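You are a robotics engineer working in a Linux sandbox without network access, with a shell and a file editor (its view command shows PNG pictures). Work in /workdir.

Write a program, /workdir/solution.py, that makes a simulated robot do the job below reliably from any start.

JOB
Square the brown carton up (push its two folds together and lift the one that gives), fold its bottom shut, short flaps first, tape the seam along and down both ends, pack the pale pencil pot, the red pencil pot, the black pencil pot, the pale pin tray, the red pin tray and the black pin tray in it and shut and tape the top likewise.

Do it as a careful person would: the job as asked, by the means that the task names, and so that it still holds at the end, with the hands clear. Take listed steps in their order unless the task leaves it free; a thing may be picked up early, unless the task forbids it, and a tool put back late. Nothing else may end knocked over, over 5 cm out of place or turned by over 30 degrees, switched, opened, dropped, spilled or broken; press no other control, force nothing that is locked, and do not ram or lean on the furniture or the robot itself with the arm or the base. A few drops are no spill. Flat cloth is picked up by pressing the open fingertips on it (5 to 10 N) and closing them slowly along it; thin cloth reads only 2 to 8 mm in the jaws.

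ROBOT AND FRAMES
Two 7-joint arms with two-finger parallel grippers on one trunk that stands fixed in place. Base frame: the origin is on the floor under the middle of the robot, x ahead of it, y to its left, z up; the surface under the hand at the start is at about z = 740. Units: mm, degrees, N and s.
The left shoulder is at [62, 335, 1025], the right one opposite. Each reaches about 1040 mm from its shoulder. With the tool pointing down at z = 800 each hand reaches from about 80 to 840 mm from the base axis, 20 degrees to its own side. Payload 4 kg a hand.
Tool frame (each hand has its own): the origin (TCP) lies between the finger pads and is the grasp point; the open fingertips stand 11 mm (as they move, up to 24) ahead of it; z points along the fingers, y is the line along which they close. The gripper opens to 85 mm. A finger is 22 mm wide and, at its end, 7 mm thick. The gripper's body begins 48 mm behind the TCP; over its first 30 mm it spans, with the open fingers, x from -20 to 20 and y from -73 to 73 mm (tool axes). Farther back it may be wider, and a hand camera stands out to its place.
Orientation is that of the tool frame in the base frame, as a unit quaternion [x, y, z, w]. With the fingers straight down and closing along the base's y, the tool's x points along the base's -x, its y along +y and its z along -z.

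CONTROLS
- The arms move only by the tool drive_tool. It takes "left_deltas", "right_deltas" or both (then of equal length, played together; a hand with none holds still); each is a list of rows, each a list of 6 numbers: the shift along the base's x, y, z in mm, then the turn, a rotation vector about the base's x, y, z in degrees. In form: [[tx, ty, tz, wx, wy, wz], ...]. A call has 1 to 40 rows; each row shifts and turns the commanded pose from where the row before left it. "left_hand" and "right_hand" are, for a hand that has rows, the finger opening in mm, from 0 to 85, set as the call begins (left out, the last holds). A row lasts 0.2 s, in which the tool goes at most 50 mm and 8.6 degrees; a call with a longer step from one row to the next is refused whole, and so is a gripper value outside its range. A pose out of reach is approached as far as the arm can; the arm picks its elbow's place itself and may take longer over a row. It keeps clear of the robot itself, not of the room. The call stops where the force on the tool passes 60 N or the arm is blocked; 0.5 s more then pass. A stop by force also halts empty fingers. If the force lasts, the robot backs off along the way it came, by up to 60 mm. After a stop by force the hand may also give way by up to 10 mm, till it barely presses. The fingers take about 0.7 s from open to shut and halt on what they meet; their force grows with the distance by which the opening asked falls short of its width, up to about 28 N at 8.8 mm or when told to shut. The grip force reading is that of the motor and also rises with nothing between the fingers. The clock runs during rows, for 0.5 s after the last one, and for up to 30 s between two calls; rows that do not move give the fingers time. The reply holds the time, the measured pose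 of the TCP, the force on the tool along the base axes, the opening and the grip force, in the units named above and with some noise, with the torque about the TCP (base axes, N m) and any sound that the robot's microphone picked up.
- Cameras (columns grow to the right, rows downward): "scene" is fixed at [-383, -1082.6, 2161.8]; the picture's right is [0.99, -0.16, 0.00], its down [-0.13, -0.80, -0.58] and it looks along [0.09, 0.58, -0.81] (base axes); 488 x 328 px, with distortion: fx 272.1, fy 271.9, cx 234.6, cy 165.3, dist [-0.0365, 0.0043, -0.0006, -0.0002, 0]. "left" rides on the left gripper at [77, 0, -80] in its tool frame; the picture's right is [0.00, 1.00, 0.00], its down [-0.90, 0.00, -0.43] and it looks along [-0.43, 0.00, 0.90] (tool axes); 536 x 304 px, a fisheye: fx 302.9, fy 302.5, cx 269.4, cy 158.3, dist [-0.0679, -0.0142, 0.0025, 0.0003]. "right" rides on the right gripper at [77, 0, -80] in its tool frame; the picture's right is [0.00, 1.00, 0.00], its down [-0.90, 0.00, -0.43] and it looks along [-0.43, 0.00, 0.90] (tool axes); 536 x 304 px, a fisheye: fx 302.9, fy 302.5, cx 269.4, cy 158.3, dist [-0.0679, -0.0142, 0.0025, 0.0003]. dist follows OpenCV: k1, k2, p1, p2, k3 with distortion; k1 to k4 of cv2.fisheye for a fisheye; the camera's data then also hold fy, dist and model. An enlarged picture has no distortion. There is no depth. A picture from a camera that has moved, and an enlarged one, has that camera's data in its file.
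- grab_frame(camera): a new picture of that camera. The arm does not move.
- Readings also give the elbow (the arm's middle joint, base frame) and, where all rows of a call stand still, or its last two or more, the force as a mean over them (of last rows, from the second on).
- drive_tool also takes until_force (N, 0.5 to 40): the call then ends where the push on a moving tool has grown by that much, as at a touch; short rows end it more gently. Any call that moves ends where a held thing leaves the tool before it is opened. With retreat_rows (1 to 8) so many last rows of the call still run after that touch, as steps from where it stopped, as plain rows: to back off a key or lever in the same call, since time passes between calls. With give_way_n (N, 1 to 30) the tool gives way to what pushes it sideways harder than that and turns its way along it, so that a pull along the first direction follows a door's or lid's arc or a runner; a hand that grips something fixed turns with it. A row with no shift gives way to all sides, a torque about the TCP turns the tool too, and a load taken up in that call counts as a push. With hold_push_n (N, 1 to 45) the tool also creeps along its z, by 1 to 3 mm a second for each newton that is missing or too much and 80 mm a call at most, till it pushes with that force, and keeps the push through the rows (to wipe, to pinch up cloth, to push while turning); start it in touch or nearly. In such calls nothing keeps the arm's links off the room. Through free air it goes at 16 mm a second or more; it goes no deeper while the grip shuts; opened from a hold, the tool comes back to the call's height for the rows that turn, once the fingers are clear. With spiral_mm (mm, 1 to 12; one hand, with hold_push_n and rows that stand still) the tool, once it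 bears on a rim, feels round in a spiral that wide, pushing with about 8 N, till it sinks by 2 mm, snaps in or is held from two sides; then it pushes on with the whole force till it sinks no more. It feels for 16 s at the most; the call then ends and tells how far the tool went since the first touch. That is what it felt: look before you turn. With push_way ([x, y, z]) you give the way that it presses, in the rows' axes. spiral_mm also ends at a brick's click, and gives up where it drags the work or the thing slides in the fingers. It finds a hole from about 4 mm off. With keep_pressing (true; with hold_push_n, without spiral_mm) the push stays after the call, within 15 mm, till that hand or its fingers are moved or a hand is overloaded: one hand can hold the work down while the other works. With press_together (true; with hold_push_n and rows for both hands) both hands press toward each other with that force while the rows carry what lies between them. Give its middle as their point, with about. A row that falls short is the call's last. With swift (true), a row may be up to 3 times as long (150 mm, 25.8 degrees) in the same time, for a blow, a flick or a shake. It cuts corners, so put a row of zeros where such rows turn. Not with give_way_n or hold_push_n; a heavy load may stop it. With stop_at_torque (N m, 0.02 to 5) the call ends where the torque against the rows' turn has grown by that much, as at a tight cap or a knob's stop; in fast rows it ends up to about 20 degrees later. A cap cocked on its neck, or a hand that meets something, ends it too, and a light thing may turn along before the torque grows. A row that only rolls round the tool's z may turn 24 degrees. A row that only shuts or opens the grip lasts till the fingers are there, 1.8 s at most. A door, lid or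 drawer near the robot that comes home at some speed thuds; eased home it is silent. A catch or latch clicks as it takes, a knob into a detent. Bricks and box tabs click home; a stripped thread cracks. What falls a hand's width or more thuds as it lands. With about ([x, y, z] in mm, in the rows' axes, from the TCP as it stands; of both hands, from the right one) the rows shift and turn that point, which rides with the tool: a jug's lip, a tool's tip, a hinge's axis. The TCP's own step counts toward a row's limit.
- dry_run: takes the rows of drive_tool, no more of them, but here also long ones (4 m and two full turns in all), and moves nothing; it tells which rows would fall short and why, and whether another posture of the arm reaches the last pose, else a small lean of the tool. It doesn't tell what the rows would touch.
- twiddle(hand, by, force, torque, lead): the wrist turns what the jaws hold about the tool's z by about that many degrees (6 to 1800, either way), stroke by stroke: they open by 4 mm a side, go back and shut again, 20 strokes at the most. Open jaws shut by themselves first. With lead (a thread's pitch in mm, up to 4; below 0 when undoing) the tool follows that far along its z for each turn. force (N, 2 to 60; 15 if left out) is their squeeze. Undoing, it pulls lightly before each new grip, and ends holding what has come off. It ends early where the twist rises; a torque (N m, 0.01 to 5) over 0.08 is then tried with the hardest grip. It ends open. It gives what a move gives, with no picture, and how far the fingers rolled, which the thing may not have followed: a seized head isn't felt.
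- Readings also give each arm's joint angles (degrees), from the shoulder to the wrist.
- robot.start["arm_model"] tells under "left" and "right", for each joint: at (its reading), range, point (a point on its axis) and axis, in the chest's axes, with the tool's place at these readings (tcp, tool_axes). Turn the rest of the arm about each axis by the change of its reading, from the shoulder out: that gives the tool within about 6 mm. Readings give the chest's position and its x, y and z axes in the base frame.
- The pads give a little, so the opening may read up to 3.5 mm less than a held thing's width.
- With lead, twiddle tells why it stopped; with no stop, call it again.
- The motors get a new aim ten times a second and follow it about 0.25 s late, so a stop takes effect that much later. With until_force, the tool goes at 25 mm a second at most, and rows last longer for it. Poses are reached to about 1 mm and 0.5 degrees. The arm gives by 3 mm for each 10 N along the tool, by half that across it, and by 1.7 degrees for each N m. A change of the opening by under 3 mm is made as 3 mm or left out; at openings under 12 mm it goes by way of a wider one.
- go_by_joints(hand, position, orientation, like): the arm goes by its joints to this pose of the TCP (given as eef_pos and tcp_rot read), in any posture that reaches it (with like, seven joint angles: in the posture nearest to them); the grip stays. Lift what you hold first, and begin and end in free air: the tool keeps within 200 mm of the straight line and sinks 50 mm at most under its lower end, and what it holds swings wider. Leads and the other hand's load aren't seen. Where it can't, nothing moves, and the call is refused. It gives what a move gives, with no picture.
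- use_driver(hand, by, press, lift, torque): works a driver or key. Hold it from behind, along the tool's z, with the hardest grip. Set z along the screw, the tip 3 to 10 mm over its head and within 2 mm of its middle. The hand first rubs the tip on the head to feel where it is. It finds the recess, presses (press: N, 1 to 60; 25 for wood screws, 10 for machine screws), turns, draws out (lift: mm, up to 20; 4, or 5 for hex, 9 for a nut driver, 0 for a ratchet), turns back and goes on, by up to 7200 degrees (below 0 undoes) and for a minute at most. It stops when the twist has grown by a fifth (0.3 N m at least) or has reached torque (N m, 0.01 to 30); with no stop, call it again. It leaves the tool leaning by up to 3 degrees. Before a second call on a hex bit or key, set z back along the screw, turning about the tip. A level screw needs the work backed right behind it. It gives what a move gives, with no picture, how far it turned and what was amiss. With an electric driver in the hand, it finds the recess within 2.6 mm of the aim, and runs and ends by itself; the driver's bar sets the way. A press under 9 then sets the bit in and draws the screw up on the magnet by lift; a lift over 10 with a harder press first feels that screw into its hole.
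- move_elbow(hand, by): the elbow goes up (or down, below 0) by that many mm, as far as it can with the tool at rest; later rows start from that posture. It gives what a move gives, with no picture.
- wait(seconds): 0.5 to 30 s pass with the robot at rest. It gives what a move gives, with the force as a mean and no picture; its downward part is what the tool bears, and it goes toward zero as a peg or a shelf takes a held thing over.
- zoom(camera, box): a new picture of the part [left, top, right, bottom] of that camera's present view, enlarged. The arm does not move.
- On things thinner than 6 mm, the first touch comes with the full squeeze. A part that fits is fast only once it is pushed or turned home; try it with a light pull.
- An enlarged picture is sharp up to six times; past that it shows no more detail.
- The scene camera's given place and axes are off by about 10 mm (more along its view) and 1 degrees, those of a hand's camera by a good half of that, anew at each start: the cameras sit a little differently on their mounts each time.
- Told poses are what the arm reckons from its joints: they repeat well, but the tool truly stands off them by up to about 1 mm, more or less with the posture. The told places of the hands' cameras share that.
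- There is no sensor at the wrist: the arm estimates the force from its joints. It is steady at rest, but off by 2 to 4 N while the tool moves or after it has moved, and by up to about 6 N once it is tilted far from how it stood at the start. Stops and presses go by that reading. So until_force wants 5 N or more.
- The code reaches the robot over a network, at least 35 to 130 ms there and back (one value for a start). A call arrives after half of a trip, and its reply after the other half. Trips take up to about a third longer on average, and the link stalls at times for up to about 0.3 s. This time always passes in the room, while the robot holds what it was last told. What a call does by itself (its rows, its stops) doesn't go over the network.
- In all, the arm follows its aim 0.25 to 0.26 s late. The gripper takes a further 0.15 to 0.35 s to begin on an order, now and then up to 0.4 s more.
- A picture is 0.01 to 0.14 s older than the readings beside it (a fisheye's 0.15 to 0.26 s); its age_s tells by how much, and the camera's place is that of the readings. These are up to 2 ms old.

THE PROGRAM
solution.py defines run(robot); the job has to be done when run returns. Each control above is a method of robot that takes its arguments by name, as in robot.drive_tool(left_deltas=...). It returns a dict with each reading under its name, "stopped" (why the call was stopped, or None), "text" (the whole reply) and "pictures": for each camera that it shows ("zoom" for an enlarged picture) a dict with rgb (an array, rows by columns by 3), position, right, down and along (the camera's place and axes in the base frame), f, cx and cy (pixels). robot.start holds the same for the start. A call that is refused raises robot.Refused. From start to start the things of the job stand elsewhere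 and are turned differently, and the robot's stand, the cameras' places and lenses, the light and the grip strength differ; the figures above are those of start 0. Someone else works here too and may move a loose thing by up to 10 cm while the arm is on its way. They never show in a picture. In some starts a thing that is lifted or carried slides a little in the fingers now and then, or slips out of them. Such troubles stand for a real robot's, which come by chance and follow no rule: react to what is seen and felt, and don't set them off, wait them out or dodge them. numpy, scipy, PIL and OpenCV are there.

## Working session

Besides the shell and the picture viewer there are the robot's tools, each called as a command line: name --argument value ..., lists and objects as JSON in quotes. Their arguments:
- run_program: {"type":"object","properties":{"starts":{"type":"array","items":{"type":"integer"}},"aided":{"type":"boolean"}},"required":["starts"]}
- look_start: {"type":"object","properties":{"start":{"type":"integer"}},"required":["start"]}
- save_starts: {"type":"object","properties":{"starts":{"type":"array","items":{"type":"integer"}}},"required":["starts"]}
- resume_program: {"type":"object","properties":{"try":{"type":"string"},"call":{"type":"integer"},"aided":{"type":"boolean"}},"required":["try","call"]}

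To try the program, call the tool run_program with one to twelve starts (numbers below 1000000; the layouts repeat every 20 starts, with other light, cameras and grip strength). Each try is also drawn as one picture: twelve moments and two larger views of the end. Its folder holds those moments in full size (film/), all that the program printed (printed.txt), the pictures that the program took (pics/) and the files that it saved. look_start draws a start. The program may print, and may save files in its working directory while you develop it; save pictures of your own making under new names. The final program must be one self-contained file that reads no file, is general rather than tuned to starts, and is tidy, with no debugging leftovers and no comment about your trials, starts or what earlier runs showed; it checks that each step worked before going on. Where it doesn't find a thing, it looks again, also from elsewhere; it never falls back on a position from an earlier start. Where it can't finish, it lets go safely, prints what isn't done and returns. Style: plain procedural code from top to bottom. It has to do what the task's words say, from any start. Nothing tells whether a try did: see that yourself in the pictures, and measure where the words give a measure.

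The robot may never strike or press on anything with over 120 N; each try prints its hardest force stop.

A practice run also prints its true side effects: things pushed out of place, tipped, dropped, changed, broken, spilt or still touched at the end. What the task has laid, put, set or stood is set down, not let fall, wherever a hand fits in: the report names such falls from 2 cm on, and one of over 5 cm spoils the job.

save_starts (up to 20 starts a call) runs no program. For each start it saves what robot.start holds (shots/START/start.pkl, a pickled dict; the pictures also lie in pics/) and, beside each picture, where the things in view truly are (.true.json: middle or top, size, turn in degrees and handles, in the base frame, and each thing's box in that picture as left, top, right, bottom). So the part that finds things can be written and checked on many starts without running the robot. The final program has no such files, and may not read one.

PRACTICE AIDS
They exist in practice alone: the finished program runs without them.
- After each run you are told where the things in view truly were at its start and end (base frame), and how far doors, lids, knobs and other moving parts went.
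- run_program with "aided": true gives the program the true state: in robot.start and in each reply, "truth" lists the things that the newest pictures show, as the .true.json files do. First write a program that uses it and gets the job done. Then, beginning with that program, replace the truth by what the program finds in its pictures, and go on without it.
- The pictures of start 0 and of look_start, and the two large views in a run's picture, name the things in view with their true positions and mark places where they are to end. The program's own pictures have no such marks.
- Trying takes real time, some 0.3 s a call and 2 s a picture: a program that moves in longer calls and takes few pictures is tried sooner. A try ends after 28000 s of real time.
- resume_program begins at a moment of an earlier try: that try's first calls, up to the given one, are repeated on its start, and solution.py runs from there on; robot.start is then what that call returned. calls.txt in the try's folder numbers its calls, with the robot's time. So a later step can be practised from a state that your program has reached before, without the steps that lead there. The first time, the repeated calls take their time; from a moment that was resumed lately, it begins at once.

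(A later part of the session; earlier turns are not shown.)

```bash
cd /workdir; cat s/d_plan.py
```

```text
# ---------------------------------------------------------------- poses of the hands at their work

def holding_at(point, rotation, offset):
    """The pose that has the tool-frame offset at the point."""
    return point - rotation @ np.array(offset, float), rotation


def touching(point, normal, rotation, gap=0, finger=0):
    """The pose with the fingertips (or finger -1 or 1 alone) against a surface."""
    slope = np.abs(normal @ rotation)
    stand_off = 11 * slope[0] + (3.5 if finger else gap / 2 + 7) * slope[1]
    return holding_at(point + normal * stand_off, rotation, (0, finger * (gap / 2 + 3.5), tip_reach(gap)))


def view_pose(eye, target, picture_down):
    along = unit(np.subtract(target, eye))
    down = unit(picture_down - along * (picture_down @ along))
    return holding_at(np.array(eye, float), np.column_stack([np.cross(down, along), down, along]) @ CAMERA_AXES.T, CAMERA_AT)


def squaring_pose(hand, place, angle, apart=0):
    """Fingertips at a fold of the flat carton, its walls opened by angle; past square, it tips up."""
    u = heading(place[2])[0]
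    foot = np.array([*place[:2], TABLE]) + u * np.interp(angle, [10, 70], [30, 110])
    squeeze, tipped = np.interp(angle, [2, 10, 25, 60], [10, 8, 3, 1]) - apart, max(0, angle - 82) * 47 / 53
    wall = angle - tipped
    if hand == 'left':
        lean, overlap = np.interp(angle, [15, 80, 100], [6, 15, 28]), 0
        point = foot - u * (220 * cos(tipped) - squeeze + 3 * sin(wall)) + UP * (2.5 + 220 * sin(tipped))
    else:
        lean, overlap = np.interp(angle, [30, 80, 135], [10, -15, 0]), np.interp(angle, [25, 60], [0, 3])
        point = foot + u * (160 * cos(wall) - squeeze + 3 * sin(wall)) + UP * (3.1 + 160 * sin(wall))
    out = SIDE[hand] * u
    return holding_at(point, tool_axes(-UP * cos(lean) - out * sin(lean), out), (-11, 0, tip_reach(50) - overlap))


def dragging_pose(place, away, height):
    """Two fingertips over the flat carton, that far from its middle line."""
    u, v = heading(place[2])
    return touching(np.array([*place[:2], TABLE + height]) + 60 * u + away * v, UP, tool_axes(-UP, v), 85)


def carrying_height(place, goal_name, goal):
    """How high the carton's middle has to go for it to roll, and to pass over what is in its way."""
    corners = np.vstack([solid for thing in others(carton(), 'leaflet').items() for solid in shape(*thing)])
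    in_the_way = any((np.abs((corners - [x, y, 0]) @ turn(UP, yaw))[:, :2] < [135, 175]).all(1).any()
                     for x, y, yaw in between(place[:3], goal[:3]))
    return TABLE + (125 if goal_name == 'upright carton' else 180) + 55 * in_the_way


def carrying_path(hand, name, place, goal_name, goal, style):
    """A hand's path as it presses on an end wall and lifts the carton to goal. To give it a new attitude,
    it rolls it a quarter turn away from the robot."""
    lean, roll = style
    start, end = carton_frame(name, place)[0], carton_frame(goal_name, np.r_[goal[:3], 0])[0]
    u, v = heading(place[2])
    out, back = SIDE[hand] * u, UP * cos(roll) - v * sin(roll)
    rotation = tool_axes(-out * sin(lean) - back * cos(lean), back)
    spot = 110 * out + (25 * UP if name == 'lying carton' else 2 * UP - 25 * v)

    def pose(share, height, stand_off):
        rolled = turn(UP, share * (goal[2] - place[2])) @ turn(u, -90 * share * (goal_name != name))
        middle = np.r_[(start + share * (end - start))[:2], height]
        return holding_at(middle + rolled @ (spot + out * stand_off), rolled @ rotation, (11, 0, tip_reach(SPREAD)))
    top = carrying_height(place, goal_name, goal)
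    return ([pose(0, start[2], 28), pose(0, start[2], -4)] + [pose(share, top, -4) for share in np.linspace(0, 1, 7)]
            + [pose(1, end[2] + 15, -4), pose(1, end[2], -4), pose(1, end[2], 28)])


def top_of(name):
    """The middle of the standing carton's top, at the height of the long flaps' hinges, and u and v."""
    middle, axes = carton_frame(name, now.places[name])
    return middle + HALF_HEIGHT * UP, axes[:, 0], axes[:, 1]


def flap_face(top, out, short, angle, reach):
    """A point of an upper flap, reach from its hinge and folded in by angle, and its outer normal."""
    hinge = top + (112 * out - 4 * UP if short else 82 * out)
    return hinge + reach * (UP * cos(angle) - out * sin(angle)), out * cos(angle) + UP * sin(angle)


def gun_grip(slant):
    """The hand's pose on the handle in the gun's frame, slanted back from the roll's axle."""
    return np.array([-50.0, -17, 2]), tool_axes([sin(slant), 0, -cos(slant)], np.array([1.0, 0, 0]))


def on_lying_gun(place, grip):
    """The hand's pose on the gun as it lies on its plate or, overturned, on its roll."""
    rotation, mirror = turn(UP, place[2]), [1, -1 if len(place) > 3 else 1, 1]
    return np.array([*place[:2], GUN_HEIGHT]) + rotation @ (grip[0] * mirror), rotation @ grip[1]


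def on_taping_gun(roller, u, pitch, grip):
    """The hand's pose with the gun's roller at that point and its handle pitched up from -u."""
    nose, back = u * cos(pitch) - UP * sin(pitch), u * sin(pitch) + UP * cos(pitch)
    rotation = np.column_stack([nose, back, np.cross(nose, back)])
    return roller + rotation @ (grip[0] - ROLLER), rotation @ grip[1]


def rolling_pose(point, normal, u, pitch, grip, force):
    """The hand's pose that presses the roller on the point, allowing for how the arm and the grip give."""
    lever = on_taping_gun(0, u, pitch, grip)[0] / 145
    give = force * (0.35 * normal + np.cross(np.cross(lever, normal), lever))
    return on_taping_gun(point + 12 * normal - give, u, pitch, grip)


def roller_on_wall(top, u, grip, end, height, force, stand_off=0):
    point = top + end * (111.5 + stand_off) * u + height * UP
    return rolling_pose(point, end * u, u, 122 if end > 0 else np.interp(stand_off, [10, 95], [38, 58]), grip, force)


def roller_on_top(top, u, grip, along, pitch, force, stand_off=0):
    return rolling_pose(top + along * u + (2.5 + stand_off) * UP, UP, u, pitch, grip, force)


def taping_path(name, place):
    """The right hand's way, roughly, as it lays a strip of tape."""
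    middle, axes = carton_frame(name, place)
    work = middle + HALF_HEIGHT * UP, axes[:, 0], gun_grip(50)
    return [roller_on_wall(*work, 1, 0, 0, 70), roller_on_wall(*work, 1, -LEG, 8),
            *[roller_on_top(*work, 0, pitch, 8) for pitch in (118, 92, 66, 40)],
            roller_on_top(*work, -101, 38, 8), roller_on_wall(*work, -1, -LEG, 8)]


def steadying_poses(name, place):
    """The left hand's poses that hold the long flaps down for the tape: astride the seam, and beside it."""
    middle, axes = carton_frame(name, place)
    u, v, _ = axes.T
    spot = middle + (HALF_HEIGHT + 1.5) * UP - 60 * u
    return (touching(spot, UP, tool_axes(-UP * cos(35) + u * sin(35), UP), 80),
            touching(spot + 62 * v, UP, tool_axes(0.9 * u - 0.55 * v - UP, v)))


def overturning_path(place, roll):
    """The hand's path as it lifts the overturned gun by the end of its handle till it hangs in line with the
    fingers, rolls it half a turn and lays it down again, its nose first."""
    def about_nose(pose, angle, rise=0):
        return shifted(pose, 282 * (heading(place[2])[0] * (1 - cos(angle)) + UP * sin(angle)) + rise * UP)
    picks = [on_lying_gun(place, (HANDLE_END, gun_grip(42)[1] @ turn(UP, roll * share))) for share in np.linspace(0, 1, 5)]
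    return ([shifted(picks[0], 100 * UP)] + [about_nose(picks[0], angle) for angle in (0, 15, 30, 45)]
            + [about_nose(pose, 50, 60) for pose in picks] + [about_nose(picks[-1], angle) for angle in range(55, -1, -5)])


def pulling_path(place, shift):
    """The hand's path as two outstretched fingertips drag the gun by the top of its roll."""
    roll = shape('tape gun', place)[0]
    spot = np.r_[roll.mean(0)[:2], roll[:, 2].max()]
    pose = touching(spot, UP, tool_axes(unit((spot - SHOULDER['right']) * [1, 1, 0]) - UP, UP), 45)
    return [shifted(pose, share * shift + rise * UP) for share, rise in ((0, 100), (0, 15), (0, -7), (1, -7), (1, 60))]


def tipping_path(name, goal, leans, flip):
    """From above a fallen pot or tray, gripped across its width, to goal. On the way the hand's lean changes
    so that the side that lay ahead comes on top."""
    def pose(place, lean):
        u = heading(place[2])[0]
        fingers = u * sin(lean) - UP * cos(lean)
        return shape(name, place)[0].mean(0) - 15 * fingers, tool_axes(fingers, flip * (u * cos(lean) + UP * sin(lean)))
    pick, put = pose(now.places[name], leans[0]), pose(tipped(goal, leans), leans[1])
    return [shifted(pick, 110 * UP), pick, shifted(pick, 110 * UP), shifted(put, 110 * UP), put]


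def tipped(place, leans):
    """The place of a fallen pot or tray once the hand has changed its lean so, seen from the hand's side."""
    if leans[0] == leans[1]:
        return place
    return np.r_[place[:3], Rotation.from_matrix(spin([0, -90, 0]) @ spin(place[3:])).as_rotvec(degrees=True)]


def item_grip(name):
    """The hand's pose astride a wall of a pot or tray, in a frame under the thing's middle that is turned
    like the carton it will stand in, and that frame's place in the carton."""
    column = list(ITEMS).index(name) % 3
    row, toward_middle = (44, -4.5) if ITEMS[name] is POT else (-31, 12)
    position = np.array([(23, 23, -23)[column], toward_middle, ITEMS[name][2] - 20 + tip_reach(0)])
    floor = (8, 4, 8)[column]
    return (position, tool_axes(-UP, np.array([0, toward_middle, 0]))), np.array([(-64, -4, 64)[column], row, floor])


def item_path(name, quarter, goal=None):
    """From above a pot or tray, gripped by one of its walls, to its place in the carton or to goal on the table."""
    (grip, slot), place, carton = item_grip(name), now.places[name], now.places['upright carton']
    at_table, in_carton = turn(UP, place[2] + 90 * quarter), turn(UP, carton[2])
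    pick = np.array([*place[:2], TABLE]) + at_table @ grip[0], at_table @ grip[1]
    if goal is None:
        put = np.array([*carton[:2], TABLE]) + in_carton @ (slot + grip[0]), in_carton @ grip[1]
    else:
        put = shifted(pick, np.r_[goal[:2] - place[:2], 0])
    low, high = 85 * UP, (2 * HALF_HEIGHT + FLAP + 25) * UP
    clear_of_leaflet = shifted(pick, [min(0, put[0][0] + 60 - pick[0][0]), 0, 0])
    path = [shifted(pick, 100 * UP), pick, shifted(pick, low)]
    if goal is not None:
        return path + [shifted(clear_of_leaflet, low), shifted(put, low), put]
    way = (clear_of_leaflet[0] - [*carton[:2], 0]) * [1, 1, 0]
    if np.linalg.norm(way) > 240:
        beside = shifted(clear_of_leaflet, 240 * unit(way) - way)
        path += [shifted(clear_of_leaflet, low), shifted(beside, low)]
    return path + [shifted(path[-1], high - low), shifted(put, high), put]


# ---------------------------------------------------------------- choosing places and grips

def skin(solids):
    """Points spread over the solids' surfaces."""
    points = []
    for solid in solids:
        if len(solid) == 8:
            edges = solid[[4, 2, 1]] - solid[0]
            grid = block(*[np.linspace(0, 1, min(9, int(np.linalg.norm(edge) / 22) + 2)) for edge in edges])
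            solid = solid[0] + grid[(grid % 1 == 0).any(1)] @ edges
        points.append(solid)
    return np.vstack(points)


def hand_skin(poses, gap):
    points = skin(hand_blocks(gap))
    return np.vstack([points @ rotation.T + position for position, rotation in poses])


def obstacles(places):
    """The bounding planes of each solid of these things."""
    return [np.unique(ConvexHull(solid).equations.round(3), axis=0)
            for name, place in places.items() for solid in shape(name, place)]


def clearance(points, planes):
    return min((points @ plane[:, :3].T + plane[:, 3]).max(1).min() for plane in planes)


def crowding(points, planes, room):
    """A cost that is 0 with room to spare and leaps at a touch."""
    clear = clearance(points, planes)
    return (4 * max(0, 1 - clear / room)) ** 2 + 50 * (clear < 1)


def stretch(hand, poses):
    """A cost for poses that bring the wrist too near the shoulder or too far from it."""
    spans = [np.linalg.norm(position - WRIST * rotation[:, 2] - SHOULDER[hand]) for position, rotation in poses]
    return (max(0, 285 - min(spans), max(spans) - 700) / 10) ** 2


def overhang(points):
    """How far the points reach past the table's edge."""
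    return (points[:, :2] @ now.table_edges[:, :2].T + now.table_edges[:, 2]).max()


def cheapest(options, preference, *costs):
    """The option with the least sum of its preference and costs, and that sum. Cheap costs come first."""
    queue = sorted((preference(option), 0, i) for i, option in enumerate(options))
    while queue[0][1] < len(costs):
        total, counted, i = queue.pop(0)
        insort(queue, (total + costs[counted](options[i]), counted + 1, i))
    return options[queue[0][2]], queue[0][0]


def between(first, second, count=5):
    return np.linspace(first, second, count)


def apart(first, second):
    return np.linalg.norm([*(first - second)[:2], 2 * ((first[2] - second[2] + 180) % 360 - 180)])


def sliding(name, goal):
    """A cost for coming too near other things while sliding to goal."""
    place, planes = now.places[name], obstacles(others(name))
    room = min(12, clearance(skin(shape(name, place)), planes)) - 2
    return max(0, room - clearance(skin([s for p in between(place, goal, 9) for s in shape(name, p)]), planes)) ** 2


def handy_place(in_the_way=lambda place: 0):
    """The nearest place to slide the gun to, where it is easy to take up or, if overturned, to turn over."""
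    gun, planes = now.places['tape gun'], obstacles(others('tape gun'))

    def path(place):
        pose = on_lying_gun(place, gun_grip(50))
        return overturning_path(place, 180)[1::4] if len(place) > 3 else [shifted(pose, 320 * UP), pose]

    def footing(place):
        body = skin(shape('tape gun', place))
        return ((max(0, overhang(body) + 25) / 4) ** 2 + stretch('right', path(place))
                + crowding(np.vstack([body, hand_skin(path(place)[1:], 45)]), planes, 25))
    options = [gun] + [np.r_[gun[:2] + (x, y), yaw, gun[3:]] for x in range(-160, 161, 40) for y in range(-200, 161, 40)
                       for yaw in (np.clip(gun[2], -25, 45), 0, 15, 30)]
    return cheapest(options, lambda p: (p != gun).any() * (1.5 + np.linalg.norm((p - gun)[:3] / [150, 150, 60])),
                    in_the_way, footing, lambda p: sliding('tape gun', p), lambda p: least_strain('right', path(p)) / 2)[0]


def parking_place():
    """A handy place for the gun that leaves room for the carton."""
    at_fold = hand_skin([squaring_pose('right', now.places['flat carton'], 2, 45)], 50)
    return handy_place(lambda place: (max(0, np.vstack(shape('tape gun', place))[:, 1].max() + 480) / 25) ** 2
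                       + crowding(at_fold, obstacles({'tape gun': place}), 10))


def way_with_gun(path):
    """Waypoints that take the gun to the start of the path: clear of everything, no higher than need be,
    and turning it the way round that keeps the last joint in its range."""
    planes, bulk = obstacles(others('tape gun')) + [TABLE_TOP], skin(now.load + hand_blocks(22))
    start, present, ways = now.aim['right'], joints_of('right'), []
    short, last_axis = turn_between(start[1], path[0][1]), forward('right', present[None])[3][0, 6]
    rotation_vector = min(short, short - 360 * unit(short + 1e-6),
                          key=lambda way: abs(present[6] + way @ last_axis + 65) + np.linalg.norm(way) / 2)
    for height in (860, 900, 940, 990, 1040, 1090, 1150):
        first, last = raised('right', start, height)[0], raised('right', path[0], height)[0]
        ways.append([(first + share * (last - first), spin(share * rotation_vector) @ start[1])
                     for share in np.linspace(0, 1, 13)])
    return cheapest(ways, lambda way: (way[6][0][2] - TABLE) / 25,
                    lambda way: crowding(np.vstack([bulk @ rotation.T + position for position, rotation in way]), planes, 40),
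                    lambda way: strain('right', present[None], [start] + way + path)[0] / 2)[0]


def gun_stretch(place):
    """The cost of reaching for the gun from above."""
    return stretch('right', [shifted(on_lying_gun(place, gun_grip(0)), 110 * UP)])


def pulling_shift():
    """The least shift that brings the gun well within reach."""
    def goal(shift):
        return np.r_[place[:2] + shift[:2], place[2:]]
    place = now.places['tape gun']
    return cheapest([length * heading(yaw)[0] for length in (80, 120, 160, 200) for yaw in range(90, 241, 15)],
                    lambda shift: np.linalg.norm(shift) / 40 + gun_stretch(goal(0.6 * shift)),
                    lambda shift: sliding('tape gun', goal(shift)))[0]


def squared_place(flat):
    """Where the carton will lie on its side once it is squared."""
    return np.r_[flat[:2] + 18 * heading(flat[2])[0][:2], flat[2], 12, np.zeros(8)]


def squaring_place():
    """The nearest place for the flat carton where the fingers get at both folds, and after that at both ends."""
    carton, planes = now.places['flat carton'], obstacles(others('flat carton'))

    def paths(place):
        return {hand: [squaring_pose(hand, place, 2, 16)] + [squaring_pose(hand, place, a) for a in (40, 82, 135)]
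                for hand in HANDS}

    def lifting(place):
        ends = 'lying carton', squared_place(place), 'inverted carton', place
        return sum(min(stretch(hand, carrying_path(hand, *ends, style)[:3]) for style in STYLES) for hand in HANDS)

    def dragging(place):
        return sliding('flat carton', place) + (max(0, overhang(skin(shape('flat carton', place))) - 25) / 5) ** 2
    options = [carton + shift for shift in product(range(-60, 61, 15), range(-120, 91, 15), (-20, -10, 0, 10))]
    return cheapest(options, lambda p: (p != carton).any() * (2 + np.linalg.norm((p - carton) / [40, 40, 10])),
                    lambda p: crowding(hand_skin(sum(paths(p).values(), []), 50), planes, 6), lifting, dragging,
                    lambda p: sum(least_strain(hand, path) for hand, path in paths(p).items()) / 4)[0]


def carrying_style(hand, name, place, goal_name, goal, planes):
    """How the hand best leans and rolls to take the carton to goal, and the cost of that."""
    def path(style):
        return carrying_path(hand, name, place, goal_name, goal, style)
    return cheapest(STYLES, lambda style: (58 - style[0]) / 10 + stretch(hand, path(style)),
                    lambda style: crowding(hand_skin(path(style), SPREAD), planes + [TABLE_TOP], 12),
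                    lambda style: least_strain(hand, path(style)[1::3] + path(style)[-1:]) / 2)


def carton_at(x, y, yaw, upper=(0, 0, 0, 0), lower=(0, 0, 0, 0)):
    return np.array([x, y, yaw, 0, *upper, *lower], float)


def resting_place(goal):
    """Where the carton lies on its side on its way to standing upright at goal."""
    return carton_at(*goal[:2] + 35 * heading(goal[2])[1][:2], goal[2], lower=goal[8:])


def taping_reach(place):
    """The cost of taping there: at the left end the right wrist lies far across, near the mast and the left arm."""
    u, v = heading(place[2])
    wrist = place[:2] - (460 * u + 190 * v)[:2]
    return ((max(0, 110 - wrist[0]) / 25) ** 2 + (max(0, wrist[1] - 80) / 45) ** 2
            + ((place[0] - 450) / 110) ** 2 + ((place[1] + 300) / 150) ** 2 + ((place[2] + 73) / 20) ** 2)


def work_place(name, goal_name):
    """Where to stand the carton: free all round, fit for taping, and where the hands can take it."""
    place, things = now.places[name], others(name)
    planes, leaflet = obstacles(things), obstacles({'leaflet': things['leaflet']})
    gun_home = obstacles({'tape gun': now.gun_home})
    gun_hand = hand_skin([on_lying_gun(now.gun_home, gun_grip(0))], 45)
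    upright = goal_name == 'upright carton'

    def footing(goal):
        body = skin(shape(goal_name, goal))
        above = skin([block((-190, 190), (-170, 170), (75, 200))]) @ turn(UP, goal[2]).T + carton_frame(goal_name, goal)[0]
        cost = taping_reach(goal) + crowding(body, planes, 50 if upright else 25) + crowding(above, leaflet, 15)
        cost += stretch('left', [shifted(pose, 40 * UP) for pose in steadying_poses(goal_name, goal)])
        if upright:
            cost += crowding(skin(shape('lying carton', resting_place(goal))), planes, 15)
            cost += crowding(body, gun_home, 10) + crowding(gun_hand, obstacles({goal_name: goal}), 8)
        return cost + max(0, overhang(body) + 20) ** 2

    def carrying(goal):
        stops = [(name, place)] + [('lying carton', resting_place(goal))] * upright + [(goal_name, goal)]
        return sum(carrying_style(hand, *first, *second, planes)[1]
                   for first, second in zip(stops, stops[1:]) for hand in HANDS) / 2
    options = [carton_at(*p, lower=(90 * upright,) * 4)
               for p in product(range(340, 601, 20), range(-420, -59, 20), (-90, -80, -70, -60))]
    options = sorted(sorted(options, key=taping_reach)[:600], key=footing)
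    return cheapest([goal for yaw in (-90, -80, -70, -60) for goal in [o for o in options if o[2] == yaw][:4]],
                    footing, lambda goal: least_strain('right', taping_path(goal_name, goal)) / 3, carrying)[0]


def open_place(name, room):
    """A place within both hands' reach for a pot or tray, with that much room round it if there is any."""
    planes = obstacles(others(name))

    def footing(goal):
        body = skin(shape(name, goal))
        return crowding(body, planes, room) + max(0, overhang(body) + 40) ** 2
    goals = [np.r_[x, y, now.places[name][2:]] for x in range(280, 561, 20) for y in range(-140, 201, 20)]
    return cheapest(goals, lambda goal: np.linalg.norm(goal[:2] - [420, 0]) / 60, footing)[0]


def tipping_choice(name):
    """The hand, the goal, the leans and the camera's side that do best to give a fallen pot or tray a quarter
    turn. Where it lies too close to something for that, it is only moved."""
    planes, place = obstacles(others(name)), open_place(name, 110)
    options = [(hand, np.r_[place[:2], yaw, place[3:]], *way) for hand in HANDS for yaw in range(-180, 180, 30)
               for way in (((-20, 70), 1), ((-45, 45), 1), ((-45, 45), -1), ((0, 0), 1), ((0, 0), -1))]
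    return cheapest(options, lambda option: 20 * (option[2] == (0, 0)) + stretch(option[0], tipping_path(name, *option[1:])),
                    lambda option: crowding(hand_skin(tipping_path(name, *option[1:]), 72), planes, 15),
                    lambda option: least_strain(option[0], tipping_path(name, *option[1:])))[0]


def packing_choice(name):
    """The hand and the wall to grip that do best for a pot or tray. Where no hand reaches both the thing
    and the carton, also a place where the left hand leaves it for the right."""
    planes = obstacles(others(name))
    quarters = range(4) if ITEMS[name] is POT else (1, 3)

    def choice(hands, goal):
        return cheapest([(hand, quarter, goal) for hand in hands for quarter in quarters],
                        lambda option: stretch(option[0], item_path(name, *option[1:])),
                        lambda option: crowding(hand_skin(item_path(name, *option[1:])[:3], 24), planes, 8),
                        lambda option: least_strain(option[0], item_path(name, *option[1:])))
    direct = choice(HANDS, None)
    if direct[1] < 10:
        return direct[0]
    relay = choice(['left'], open_place(name, 50))
    return relay[0] if relay[1] + 6 < direct[1] else direct[0]
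```

```bash
cd /workdir; sed -n 1,380p s/e_job.py
```

```text
# ---------------------------------------------------------------- looking

def shoot(hand):
    picture = now.robot.grab_frame(camera=hand)['pictures'][hand]
    return read_picture(hand, picture, {h: (pose_of(h), gap_of(h)) for h in HANDS})


def shoot_from(views):
    """A shot from each of the hands' poses."""
    travel(views, 85, give=120)
    shots = []
    for poses in zip(*views.values()):
        move({hand: [pose] for hand, pose in zip(views, poses)}, rest=1, give=np.inf)
        shots += [shoot(hand) for hand in views]
    return shots


def shoot_whole_table():
    views = {}
    for hand, middle in (('left', 120), ('right', -380)):
        out = -SIDE[hand]
        views[hand] = [view_pose((x, middle + out * y, z), (to_x, middle + out * to_y, TABLE), -heading(-out * roll)[0])
                       for x, y, z, to_x, to_y, roll in ((420, -60, 1170, 480, 40, 70), (470, 0, 1340, 490, 0, 0),
                                                         (440, 60, 1170, 480, -80, -80), (460, 0, 1170, 420, -70, 0))]
    return shoot_from(views)


def survey():
    """Find the table and all the things on it, and calibrate the cameras on them."""
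    shots = shoot_whole_table()
    regions = {'flat carton': ((470, -260, -90), 280, 45), 'tape gun': ((480, -550, 0), 280, 75),
               'leaflet': ((740, -240, -90), 280, 36)}
    regions.update({name: ((480, 140, 0), 400, 45 if size is POT else 90) for name, size in ITEMS.items()})
    now.places = {name: search(name, shots, np.array(region[0], float), *region[1:])[0] for name, region in regions.items()}
    calibrate(shots)
    found = {name: locate(name, shots, *region, trusted=False) for name, region in regions.items()}
    now.places = {name: place for name, (place, sure) in found.items()}
    calibrate(shots)
    now.table_edges = table_edges(shots)
    for name, (place, sure) in found.items():
        if sure < (0.4 if name == 'leaflet' else SURE):
            look_at(name)
    now.gun_home = now.gun_parking = now.places['tape gun']


def views_of(name, place, offsets):
    """Views of a thing; offsets are outward, away from the robot, and up. Each hand looks at the carton from
    its own side, while the nearer hand alone looks at a small thing, more from above."""
    u, v = heading(place[2] if name in SQUARED else -90)
    hands = [HANDS[int(place[1] < -50)]] if name in LIES else HANDS
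    middle = np.array([*place[:2], TABLE + 60])
    return {hand: [view_pose(middle + SIDE[hand] * (out - 190 * (name in LIES)) * u + away * v + up * UP, middle - 25 * v, -v)
                   for out, away, up in offsets] for hand in hands}


def glance(name, hands, tolerance=12):
    """Whether the hands, as they stand, see the thing still in its place. Its place is brought up to date."""
    expected, shots = now.places[name], [shoot(hand) for hand in hands]
    place, sure = locate(name, shots, expected, 130, 90 if name in ITEMS else 45)
    report(name, place, sure, shots)
    if sure >= SURE:
        now.places[name] = place
    return sure >= GLIMPSED and apart(place, expected) < tolerance


def check_still(name, hands):
    """A last look before the fingers touch a thing."""
    expected = now.places[name]
    if not glance(name, hands):
        raise Failed(f'the {name} is no longer where it was')
    now.places[name] = expected


def look_for(guesses, offset=(210, -30, 400)):
    """Find a thing afresh by the best of the guesses at its name and place, from further places if need be."""
    def rank(name, place, sure):
        """The taped carton looks much the same whichever way up it is, but for where the tape is."""
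        return sure + (0.3 * taped_ends(name, place, now.shots).mean() if tumbled and place[4:].max() > 60 else 0)
    tumbled = len(set(SQUARED) & set(dict(guesses))) > 1
    for offsets, span in (([offset], 130), ([(130, -110, 520), (280, 40, 460)], 280), (None, 600)):
        views, found = offsets and views_of(*guesses[0], offsets), []
        for hand in set(HANDS) - set(views or HANDS):
            stand_by(hand)
        now.shots = shoot_from(views) if views else shoot_whole_table()
        for name, guess in guesses:
            found.append((name, *locate(name, now.shots, guess, span, 180 if name in LIES else 45)))
            report(*found[-1], now.shots)
            if name in LIES and found[-1][2] > 0.92:
                break
        if tumbled:
            best = max(found, key=lambda entry: entry[2])[:2]
            found += [(name, *locate(name, now.shots, in_room_of(best, name, guess), 20, 6)) for name, guess in guesses]
        name, place, sure = max(found, key=lambda entry: rank(*entry))
        report(name, place, sure, [])
        if sure >= (0.4 if name == 'leaflet' else 0.72 if name != now.lost or not views else 0.82):
            now.places = others(*dict(guesses)) | {name: place}
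            return name
    raise Failed(f'the {name} is not to be found')


def look_at(name):
    place = now.places[name]
    lies = [np.r_[place[:3], lie] for lie in [()] + LIES.get(name, [])]
    look_for([(name, guess) for guess in [place] + lies[len(place) == 3:] * (name in LIES)])


def come_near(name, plan, gap, **how):
    """Bring the hands to the start of the paths that plan gives, till the thing is seen to be still in place."""
    for _ in range(4):
        expected, paths = now.places[name], plan()
        travel(paths, gap, **how)
        if glance(name, list(paths)):
            return
        if now.places[name] is expected:
            look_at(name)
            if len(now.places[name]) != len(expected):
                raise Failed(f'the {name} has fallen over')
            if apart(now.places[name], expected) < 12:
                return travel(plan(), gap, **how)
    raise Failed(f'the {name} does not stay in one place')


# ---------------------------------------------------------------- the tape gun

def take(name, hand, width, grip=None):
    """Shut the fingers, which should stop at that width."""
    opening = gap_of(hand)
    set_fingers(hand, 0)
    if not width[0] < gap_of(hand) < width[1]:
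        set_fingers(hand, round(min(opening, 85)))
        raise Failed(f'the fingers missed the {name}')
    position, rotation = pose_of(hand)
    now.held, now.holder, now.grip, now.taken_at = name, hand, grip, (position, rotation)
    now.load = [(solid - position) @ rotation for solid in shape(name, now.places[name])]


def grip_gun(slant, onward=[]):
    grip = gun_grip(slant)

    def path():
        pose = on_lying_gun(now.places['tape gun'], grip)
        return [shifted(pose, 30 * UP - 80 * pose[1][:, 2]), shifted(pose, 40 * UP), pose]
    come_near('tape gun', lambda: {'right': path() + onward}, 45, like=GUN_POSTURE if slant else None)
    move({'right': path()[1:2]}, step=15, rest=1)
    if not glance('tape gun', ['right']):
        raise Failed('the tape gun is no longer under the hand')
    descend({'right': path()[1:]})
    take('tape gun', 'right', (16, 27), grip)


def release_gun(place):
    now.held, now.places['tape gun'] = None, place
    set_fingers('right', 45)
    move({'right': [shifted(now.aim['right'], 70 * UP)]}, step=20)


def find_gun():
    expected = now.places['tape gun']
    if not glance('tape gun', ['right'], 50):
        look_at('tape gun')
        if len(now.places['tape gun']) != len(expected):
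            raise Failed('the tape gun has fallen over')


def slide_gun(goal):
    """Slide the gun along the table, if it is not there yet."""
    for _ in range(3):
        if apart(now.places['tape gun'], goal) < 12:
            return
        grip_gun(0, [on_lying_gun(place, gun_grip(0)) for place in between(now.places['tape gun'], goal)])
        move({'right': [on_lying_gun(place, now.grip) for place in between(now.places['tape gun'], goal)]},
             step=12, swing=4, rest=1)
        release_gun(goal)
        find_gun()
    raise Failed('the tape gun does not go where it should')


def bring_gun(goal):
    """Get the gun to goal: slide it where the way is free, else carry it."""
    if sliding('tape gun', goal):
        slide_gun(handy_place())
        grip_gun(50)
        put_gun_down(goal)
    slide_gun(goal)


def push_gun_over():
    """Push the gun, which stands on its edge, over on to its plate."""
    def path():
        place = now.places['tape gun']
        top = shape('tape gun', place)[0].mean(0) + 58 * UP
        way = unit(turn(UP, place[2]) @ spin(place[3:]) @ -UP * [1, 1, 0])
        rotation = tool_axes(-UP, np.cross(way, UP) * np.sign(way[1]))
        return [(top + along * way + rise * UP, rotation) for along, rise in ((-60, 110), (-60, 0), (45, 0), (45, 110))]
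    come_near('tape gun', lambda: {'right': path()}, 0)
    descend({'right': path()[1:2]})
    move({'right': path()[2:]}, step=8)


def pull_gun_near():
    shift = pulling_shift()
    come_near('tape gun', lambda: {'right': pulling_path(now.places['tape gun'], shift)}, 45)
    path = pulling_path(now.places['tape gun'], shift)
    descend({'right': path[1:2]}, 10)
    move({'right': path[2:]}, step=6, give=20)
    now.places['tape gun'] = np.r_[now.places['tape gun'][:2] + shift[:2], now.places['tape gun'][2:]]


def turn_gun_over():
    slide_gun(handy_place())
    roll = min((-180, 180), key=lambda roll: least_strain('right', overturning_path(now.places['tape gun'], roll)))
    come_near('tape gun', lambda: {'right': overturning_path(now.places['tape gun'], roll)}, 45)
    path = overturning_path(now.places['tape gun'], roll)
    descend({'right': path[1:2]})
    take('tape gun', 'right', (16, 27))
    move({'right': path[2:-12]}, step=15, swing=7, give=15)
    move({'right': path[-12:]}, step=10, rest=1, give=15)
    release_gun(now.places['tape gun'][:3])


def recover_gun():
    """Get the gun to lie on its plate and within reach, if it has fallen otherwise."""
    for _ in range(5):
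        place = now.places['tape gun']
        if len(place) == 3 and not gun_stretch(place):
            return
        stand_by('left')
        if len(place) > 3 and place[3] < 135:
            push_gun_over()
        elif gun_stretch(place):
            pull_gun_near()
        else:
            turn_gun_over()
        look_at('tape gun')
    raise Failed('the tape gun does not come to lie on its plate within reach')


def park_gun():
    now.gun_parking = parking_place()
    slide_gun(now.gun_parking)


def check_grip():
    """See how the gun sits in the fingers, by the red hub of its roll."""
    (position, rotation), shot = pose_of('right'), shoot('right')

    def grip_at(change):
        return now.grip[0] + change[:3], spin(change[3:]) @ now.grip[1]

    def hub(change):
        grip = grip_at(change)
        return [position + (drum(*HUB[:2], 37.5, HUB[2:]) - grip[0]) @ grip[1] @ rotation.T]
    tape = shot.rgb[..., 1] - shot.rgb[..., 2]
    shot.clear[:] = 1
    shot.rgb, level = np.dstack([tape] * 3), 0.4 * np.percentile(np.append(tape[shot.warm > 0.9], 0.5), 80)
    change, sure = fit(hub, np.zeros(6), np.array([10, 1, 8, 1.5, 10, 1.5]), [shot], (16, 9, 4, 2), lambda _: level - tape)
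    report('grip', change, sure, [shot], hub(change))
    if sure < 0.5 or gap_of('right') < 16:
        raise Failed('the tape gun has turned in the fingers')
    now.grip = grip_at(change)


def carry_gun(path):
    way = way_with_gun(path)
    report('height', joints_of('right'), way[6][0][2], [])
    move({'right': way + path[:1]}, step=20, swing=7, rest=1)


def put_gun_down(place):
    carry_gun([shifted(on_lying_gun(place, now.grip), rise * UP) for rise in (80, 0)])
    check_grip()
    pose = on_lying_gun(place, now.grip)
    move({'right': [shifted(pose, -8 * UP)]}, step=5, rest=1, touch=7, give=15)
    release_gun(place)
    find_gun()


# ---------------------------------------------------------------- squaring and turning the carton

def drag_flat_carton(goal):
    """Slide the flat carton with two fingertips pressed on it."""
    def path(away):
        start = now.places['flat carton']
        return ([dragging_pose(start, away, height) for height in (200, 25)]
                + [dragging_pose(place, away, 3) for place in between(start, goal)] + [dragging_pose(goal, away, 25)])
    planes = obstacles(others('flat carton'))
    away = cheapest(range(-85, 86, 17), lambda away: (away + 85) / 100 + stretch('right', path(away)),
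                    lambda away: crowding(hand_skin(path(away), 85), planes, 15),
                    lambda away: least_strain('right', path(away)))[0]
    come_near('flat carton', lambda: {'right': path(away)}, 85)
    move({'right': path(away)[1:2]})
    move({'right': path(away)[2:]}, step=5, swing=2)
    now.places['flat carton'] = goal
    look_at('flat carton')


def square_up():
    """Push the folds together till the walls rise, bend them well past square, and let them come back."""
    def poses(angles, apart=0, rise=0):
        return {hand: [shifted(squaring_pose(hand, now.places['flat carton'], angle, apart), rise * UP) for angle in angles]
                for hand in HANDS}

    def approach():
        for _ in range(2):
            goal = squaring_place()
            if np.array_equal(goal, now.places['flat carton']):
                break
            drag_flat_carton(goal)
        return {hand: poses([2], 16, 150)[hand] + way for hand, way in poses([2, 80, 135]).items()}
    if 'flat carton' not in now.places:
        return
    come_near('flat carton', approach, 50)
    move(poses([2], 16, 30), rest=1)
    if not glance('flat carton', HANDS):
        raise Failed('the flat carton is no longer between the hands')
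    descend(poses([2], 16))
    now.outcomes = [('lying carton', squared_place(now.places['flat carton']))]
    move(poses([2]), step=3, give=15)
    move(poses(np.arange(4, 136, 2.5)), rest=4, give=15)
    move(poses(np.arange(132, 84, -2.5)), rest=1, give=15)
    move(poses([85], 40), step=8)
    if look_for(now.outcomes + [('flat carton', now.places['flat carton'])]) == 'flat carton':
        raise Failed('the carton has fallen flat again')


def attitudes(place):
    """The four ways up that the carton may be once its bottom is taped."""
    return [(name, carton_at(*place[:3], **{end: (90,) * 4})) for name, end in (
        ('lying carton', 'lower'), ('upright carton', 'lower'), ('lying carton', 'upper'), ('inverted carton', 'upper'))]


def squeeze():
    """The force with which the hands press on what is between them."""
    return (force_on('left') - force_on('right')) @ unit(now.aim['left'][0] - now.aim['right'][0]) / 2


def carry(goal_name, goal):
    """Take the carton between both hands to goal."""
    def paths():
        ends = name, now.places[name], goal_name, goal
        return {hand: carrying_path(hand, *ends, styles[hand]) for hand in HANDS}

    def approach():
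        planes = obstacles(others(name))
        styles.update({hand: carrying_style(hand, name, now.places[name], goal_name, goal, planes)[0] for hand in HANDS})
        return {hand: [shifted(path[0], 130 * UP)] + path for hand, path in paths().items()}
    name, styles = carton(), {}
    come_near(name, approach, SPREAD)
    descend({hand: path[:1] for hand, path in paths().items()})
    now.outcomes = attitudes(goal) if now.places[name][4:].max() > 60 else [(goal_name, goal), (name, now.places[name])]
    pressed, *legs, released = [{hand: [path[i]] for hand, path in paths().items()} for i in range(1, 12)]
    free = squeeze()
    move(pressed, step=6, rest=2, give=12)
    for leg in legs:
        report('carry', None, squeeze() - free, [])
        if squeeze() - free < 2.5:
            raise Failed('the carton is not fast between the hands')
        move(leg, step=5 if leg is legs[-1] else 18, swing=5, give=np.inf)
    move(released, step=6, give=12)
    if look_for(now.outcomes) != goal_name or apart(now.places[goal_name], goal) > 60:
        raise Failed('the carton has not come along')


def stand_bottom_up():
    carry('inverted carton', work_place(carton(), 'inverted carton'))


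def stand_upright():
    if carton() == 'lying carton' and now.places[carton()][4] > 45:
        stand_bottom_up()
    if carton() == 'inverted carton':
        now.packing_place = work_place(carton(), 'upright carton')
        carry('lying carton', resting_place(now.packing_place))
    carry('upright carton', now.packing_place)


# ---------------------------------------------------------------- the flaps
```

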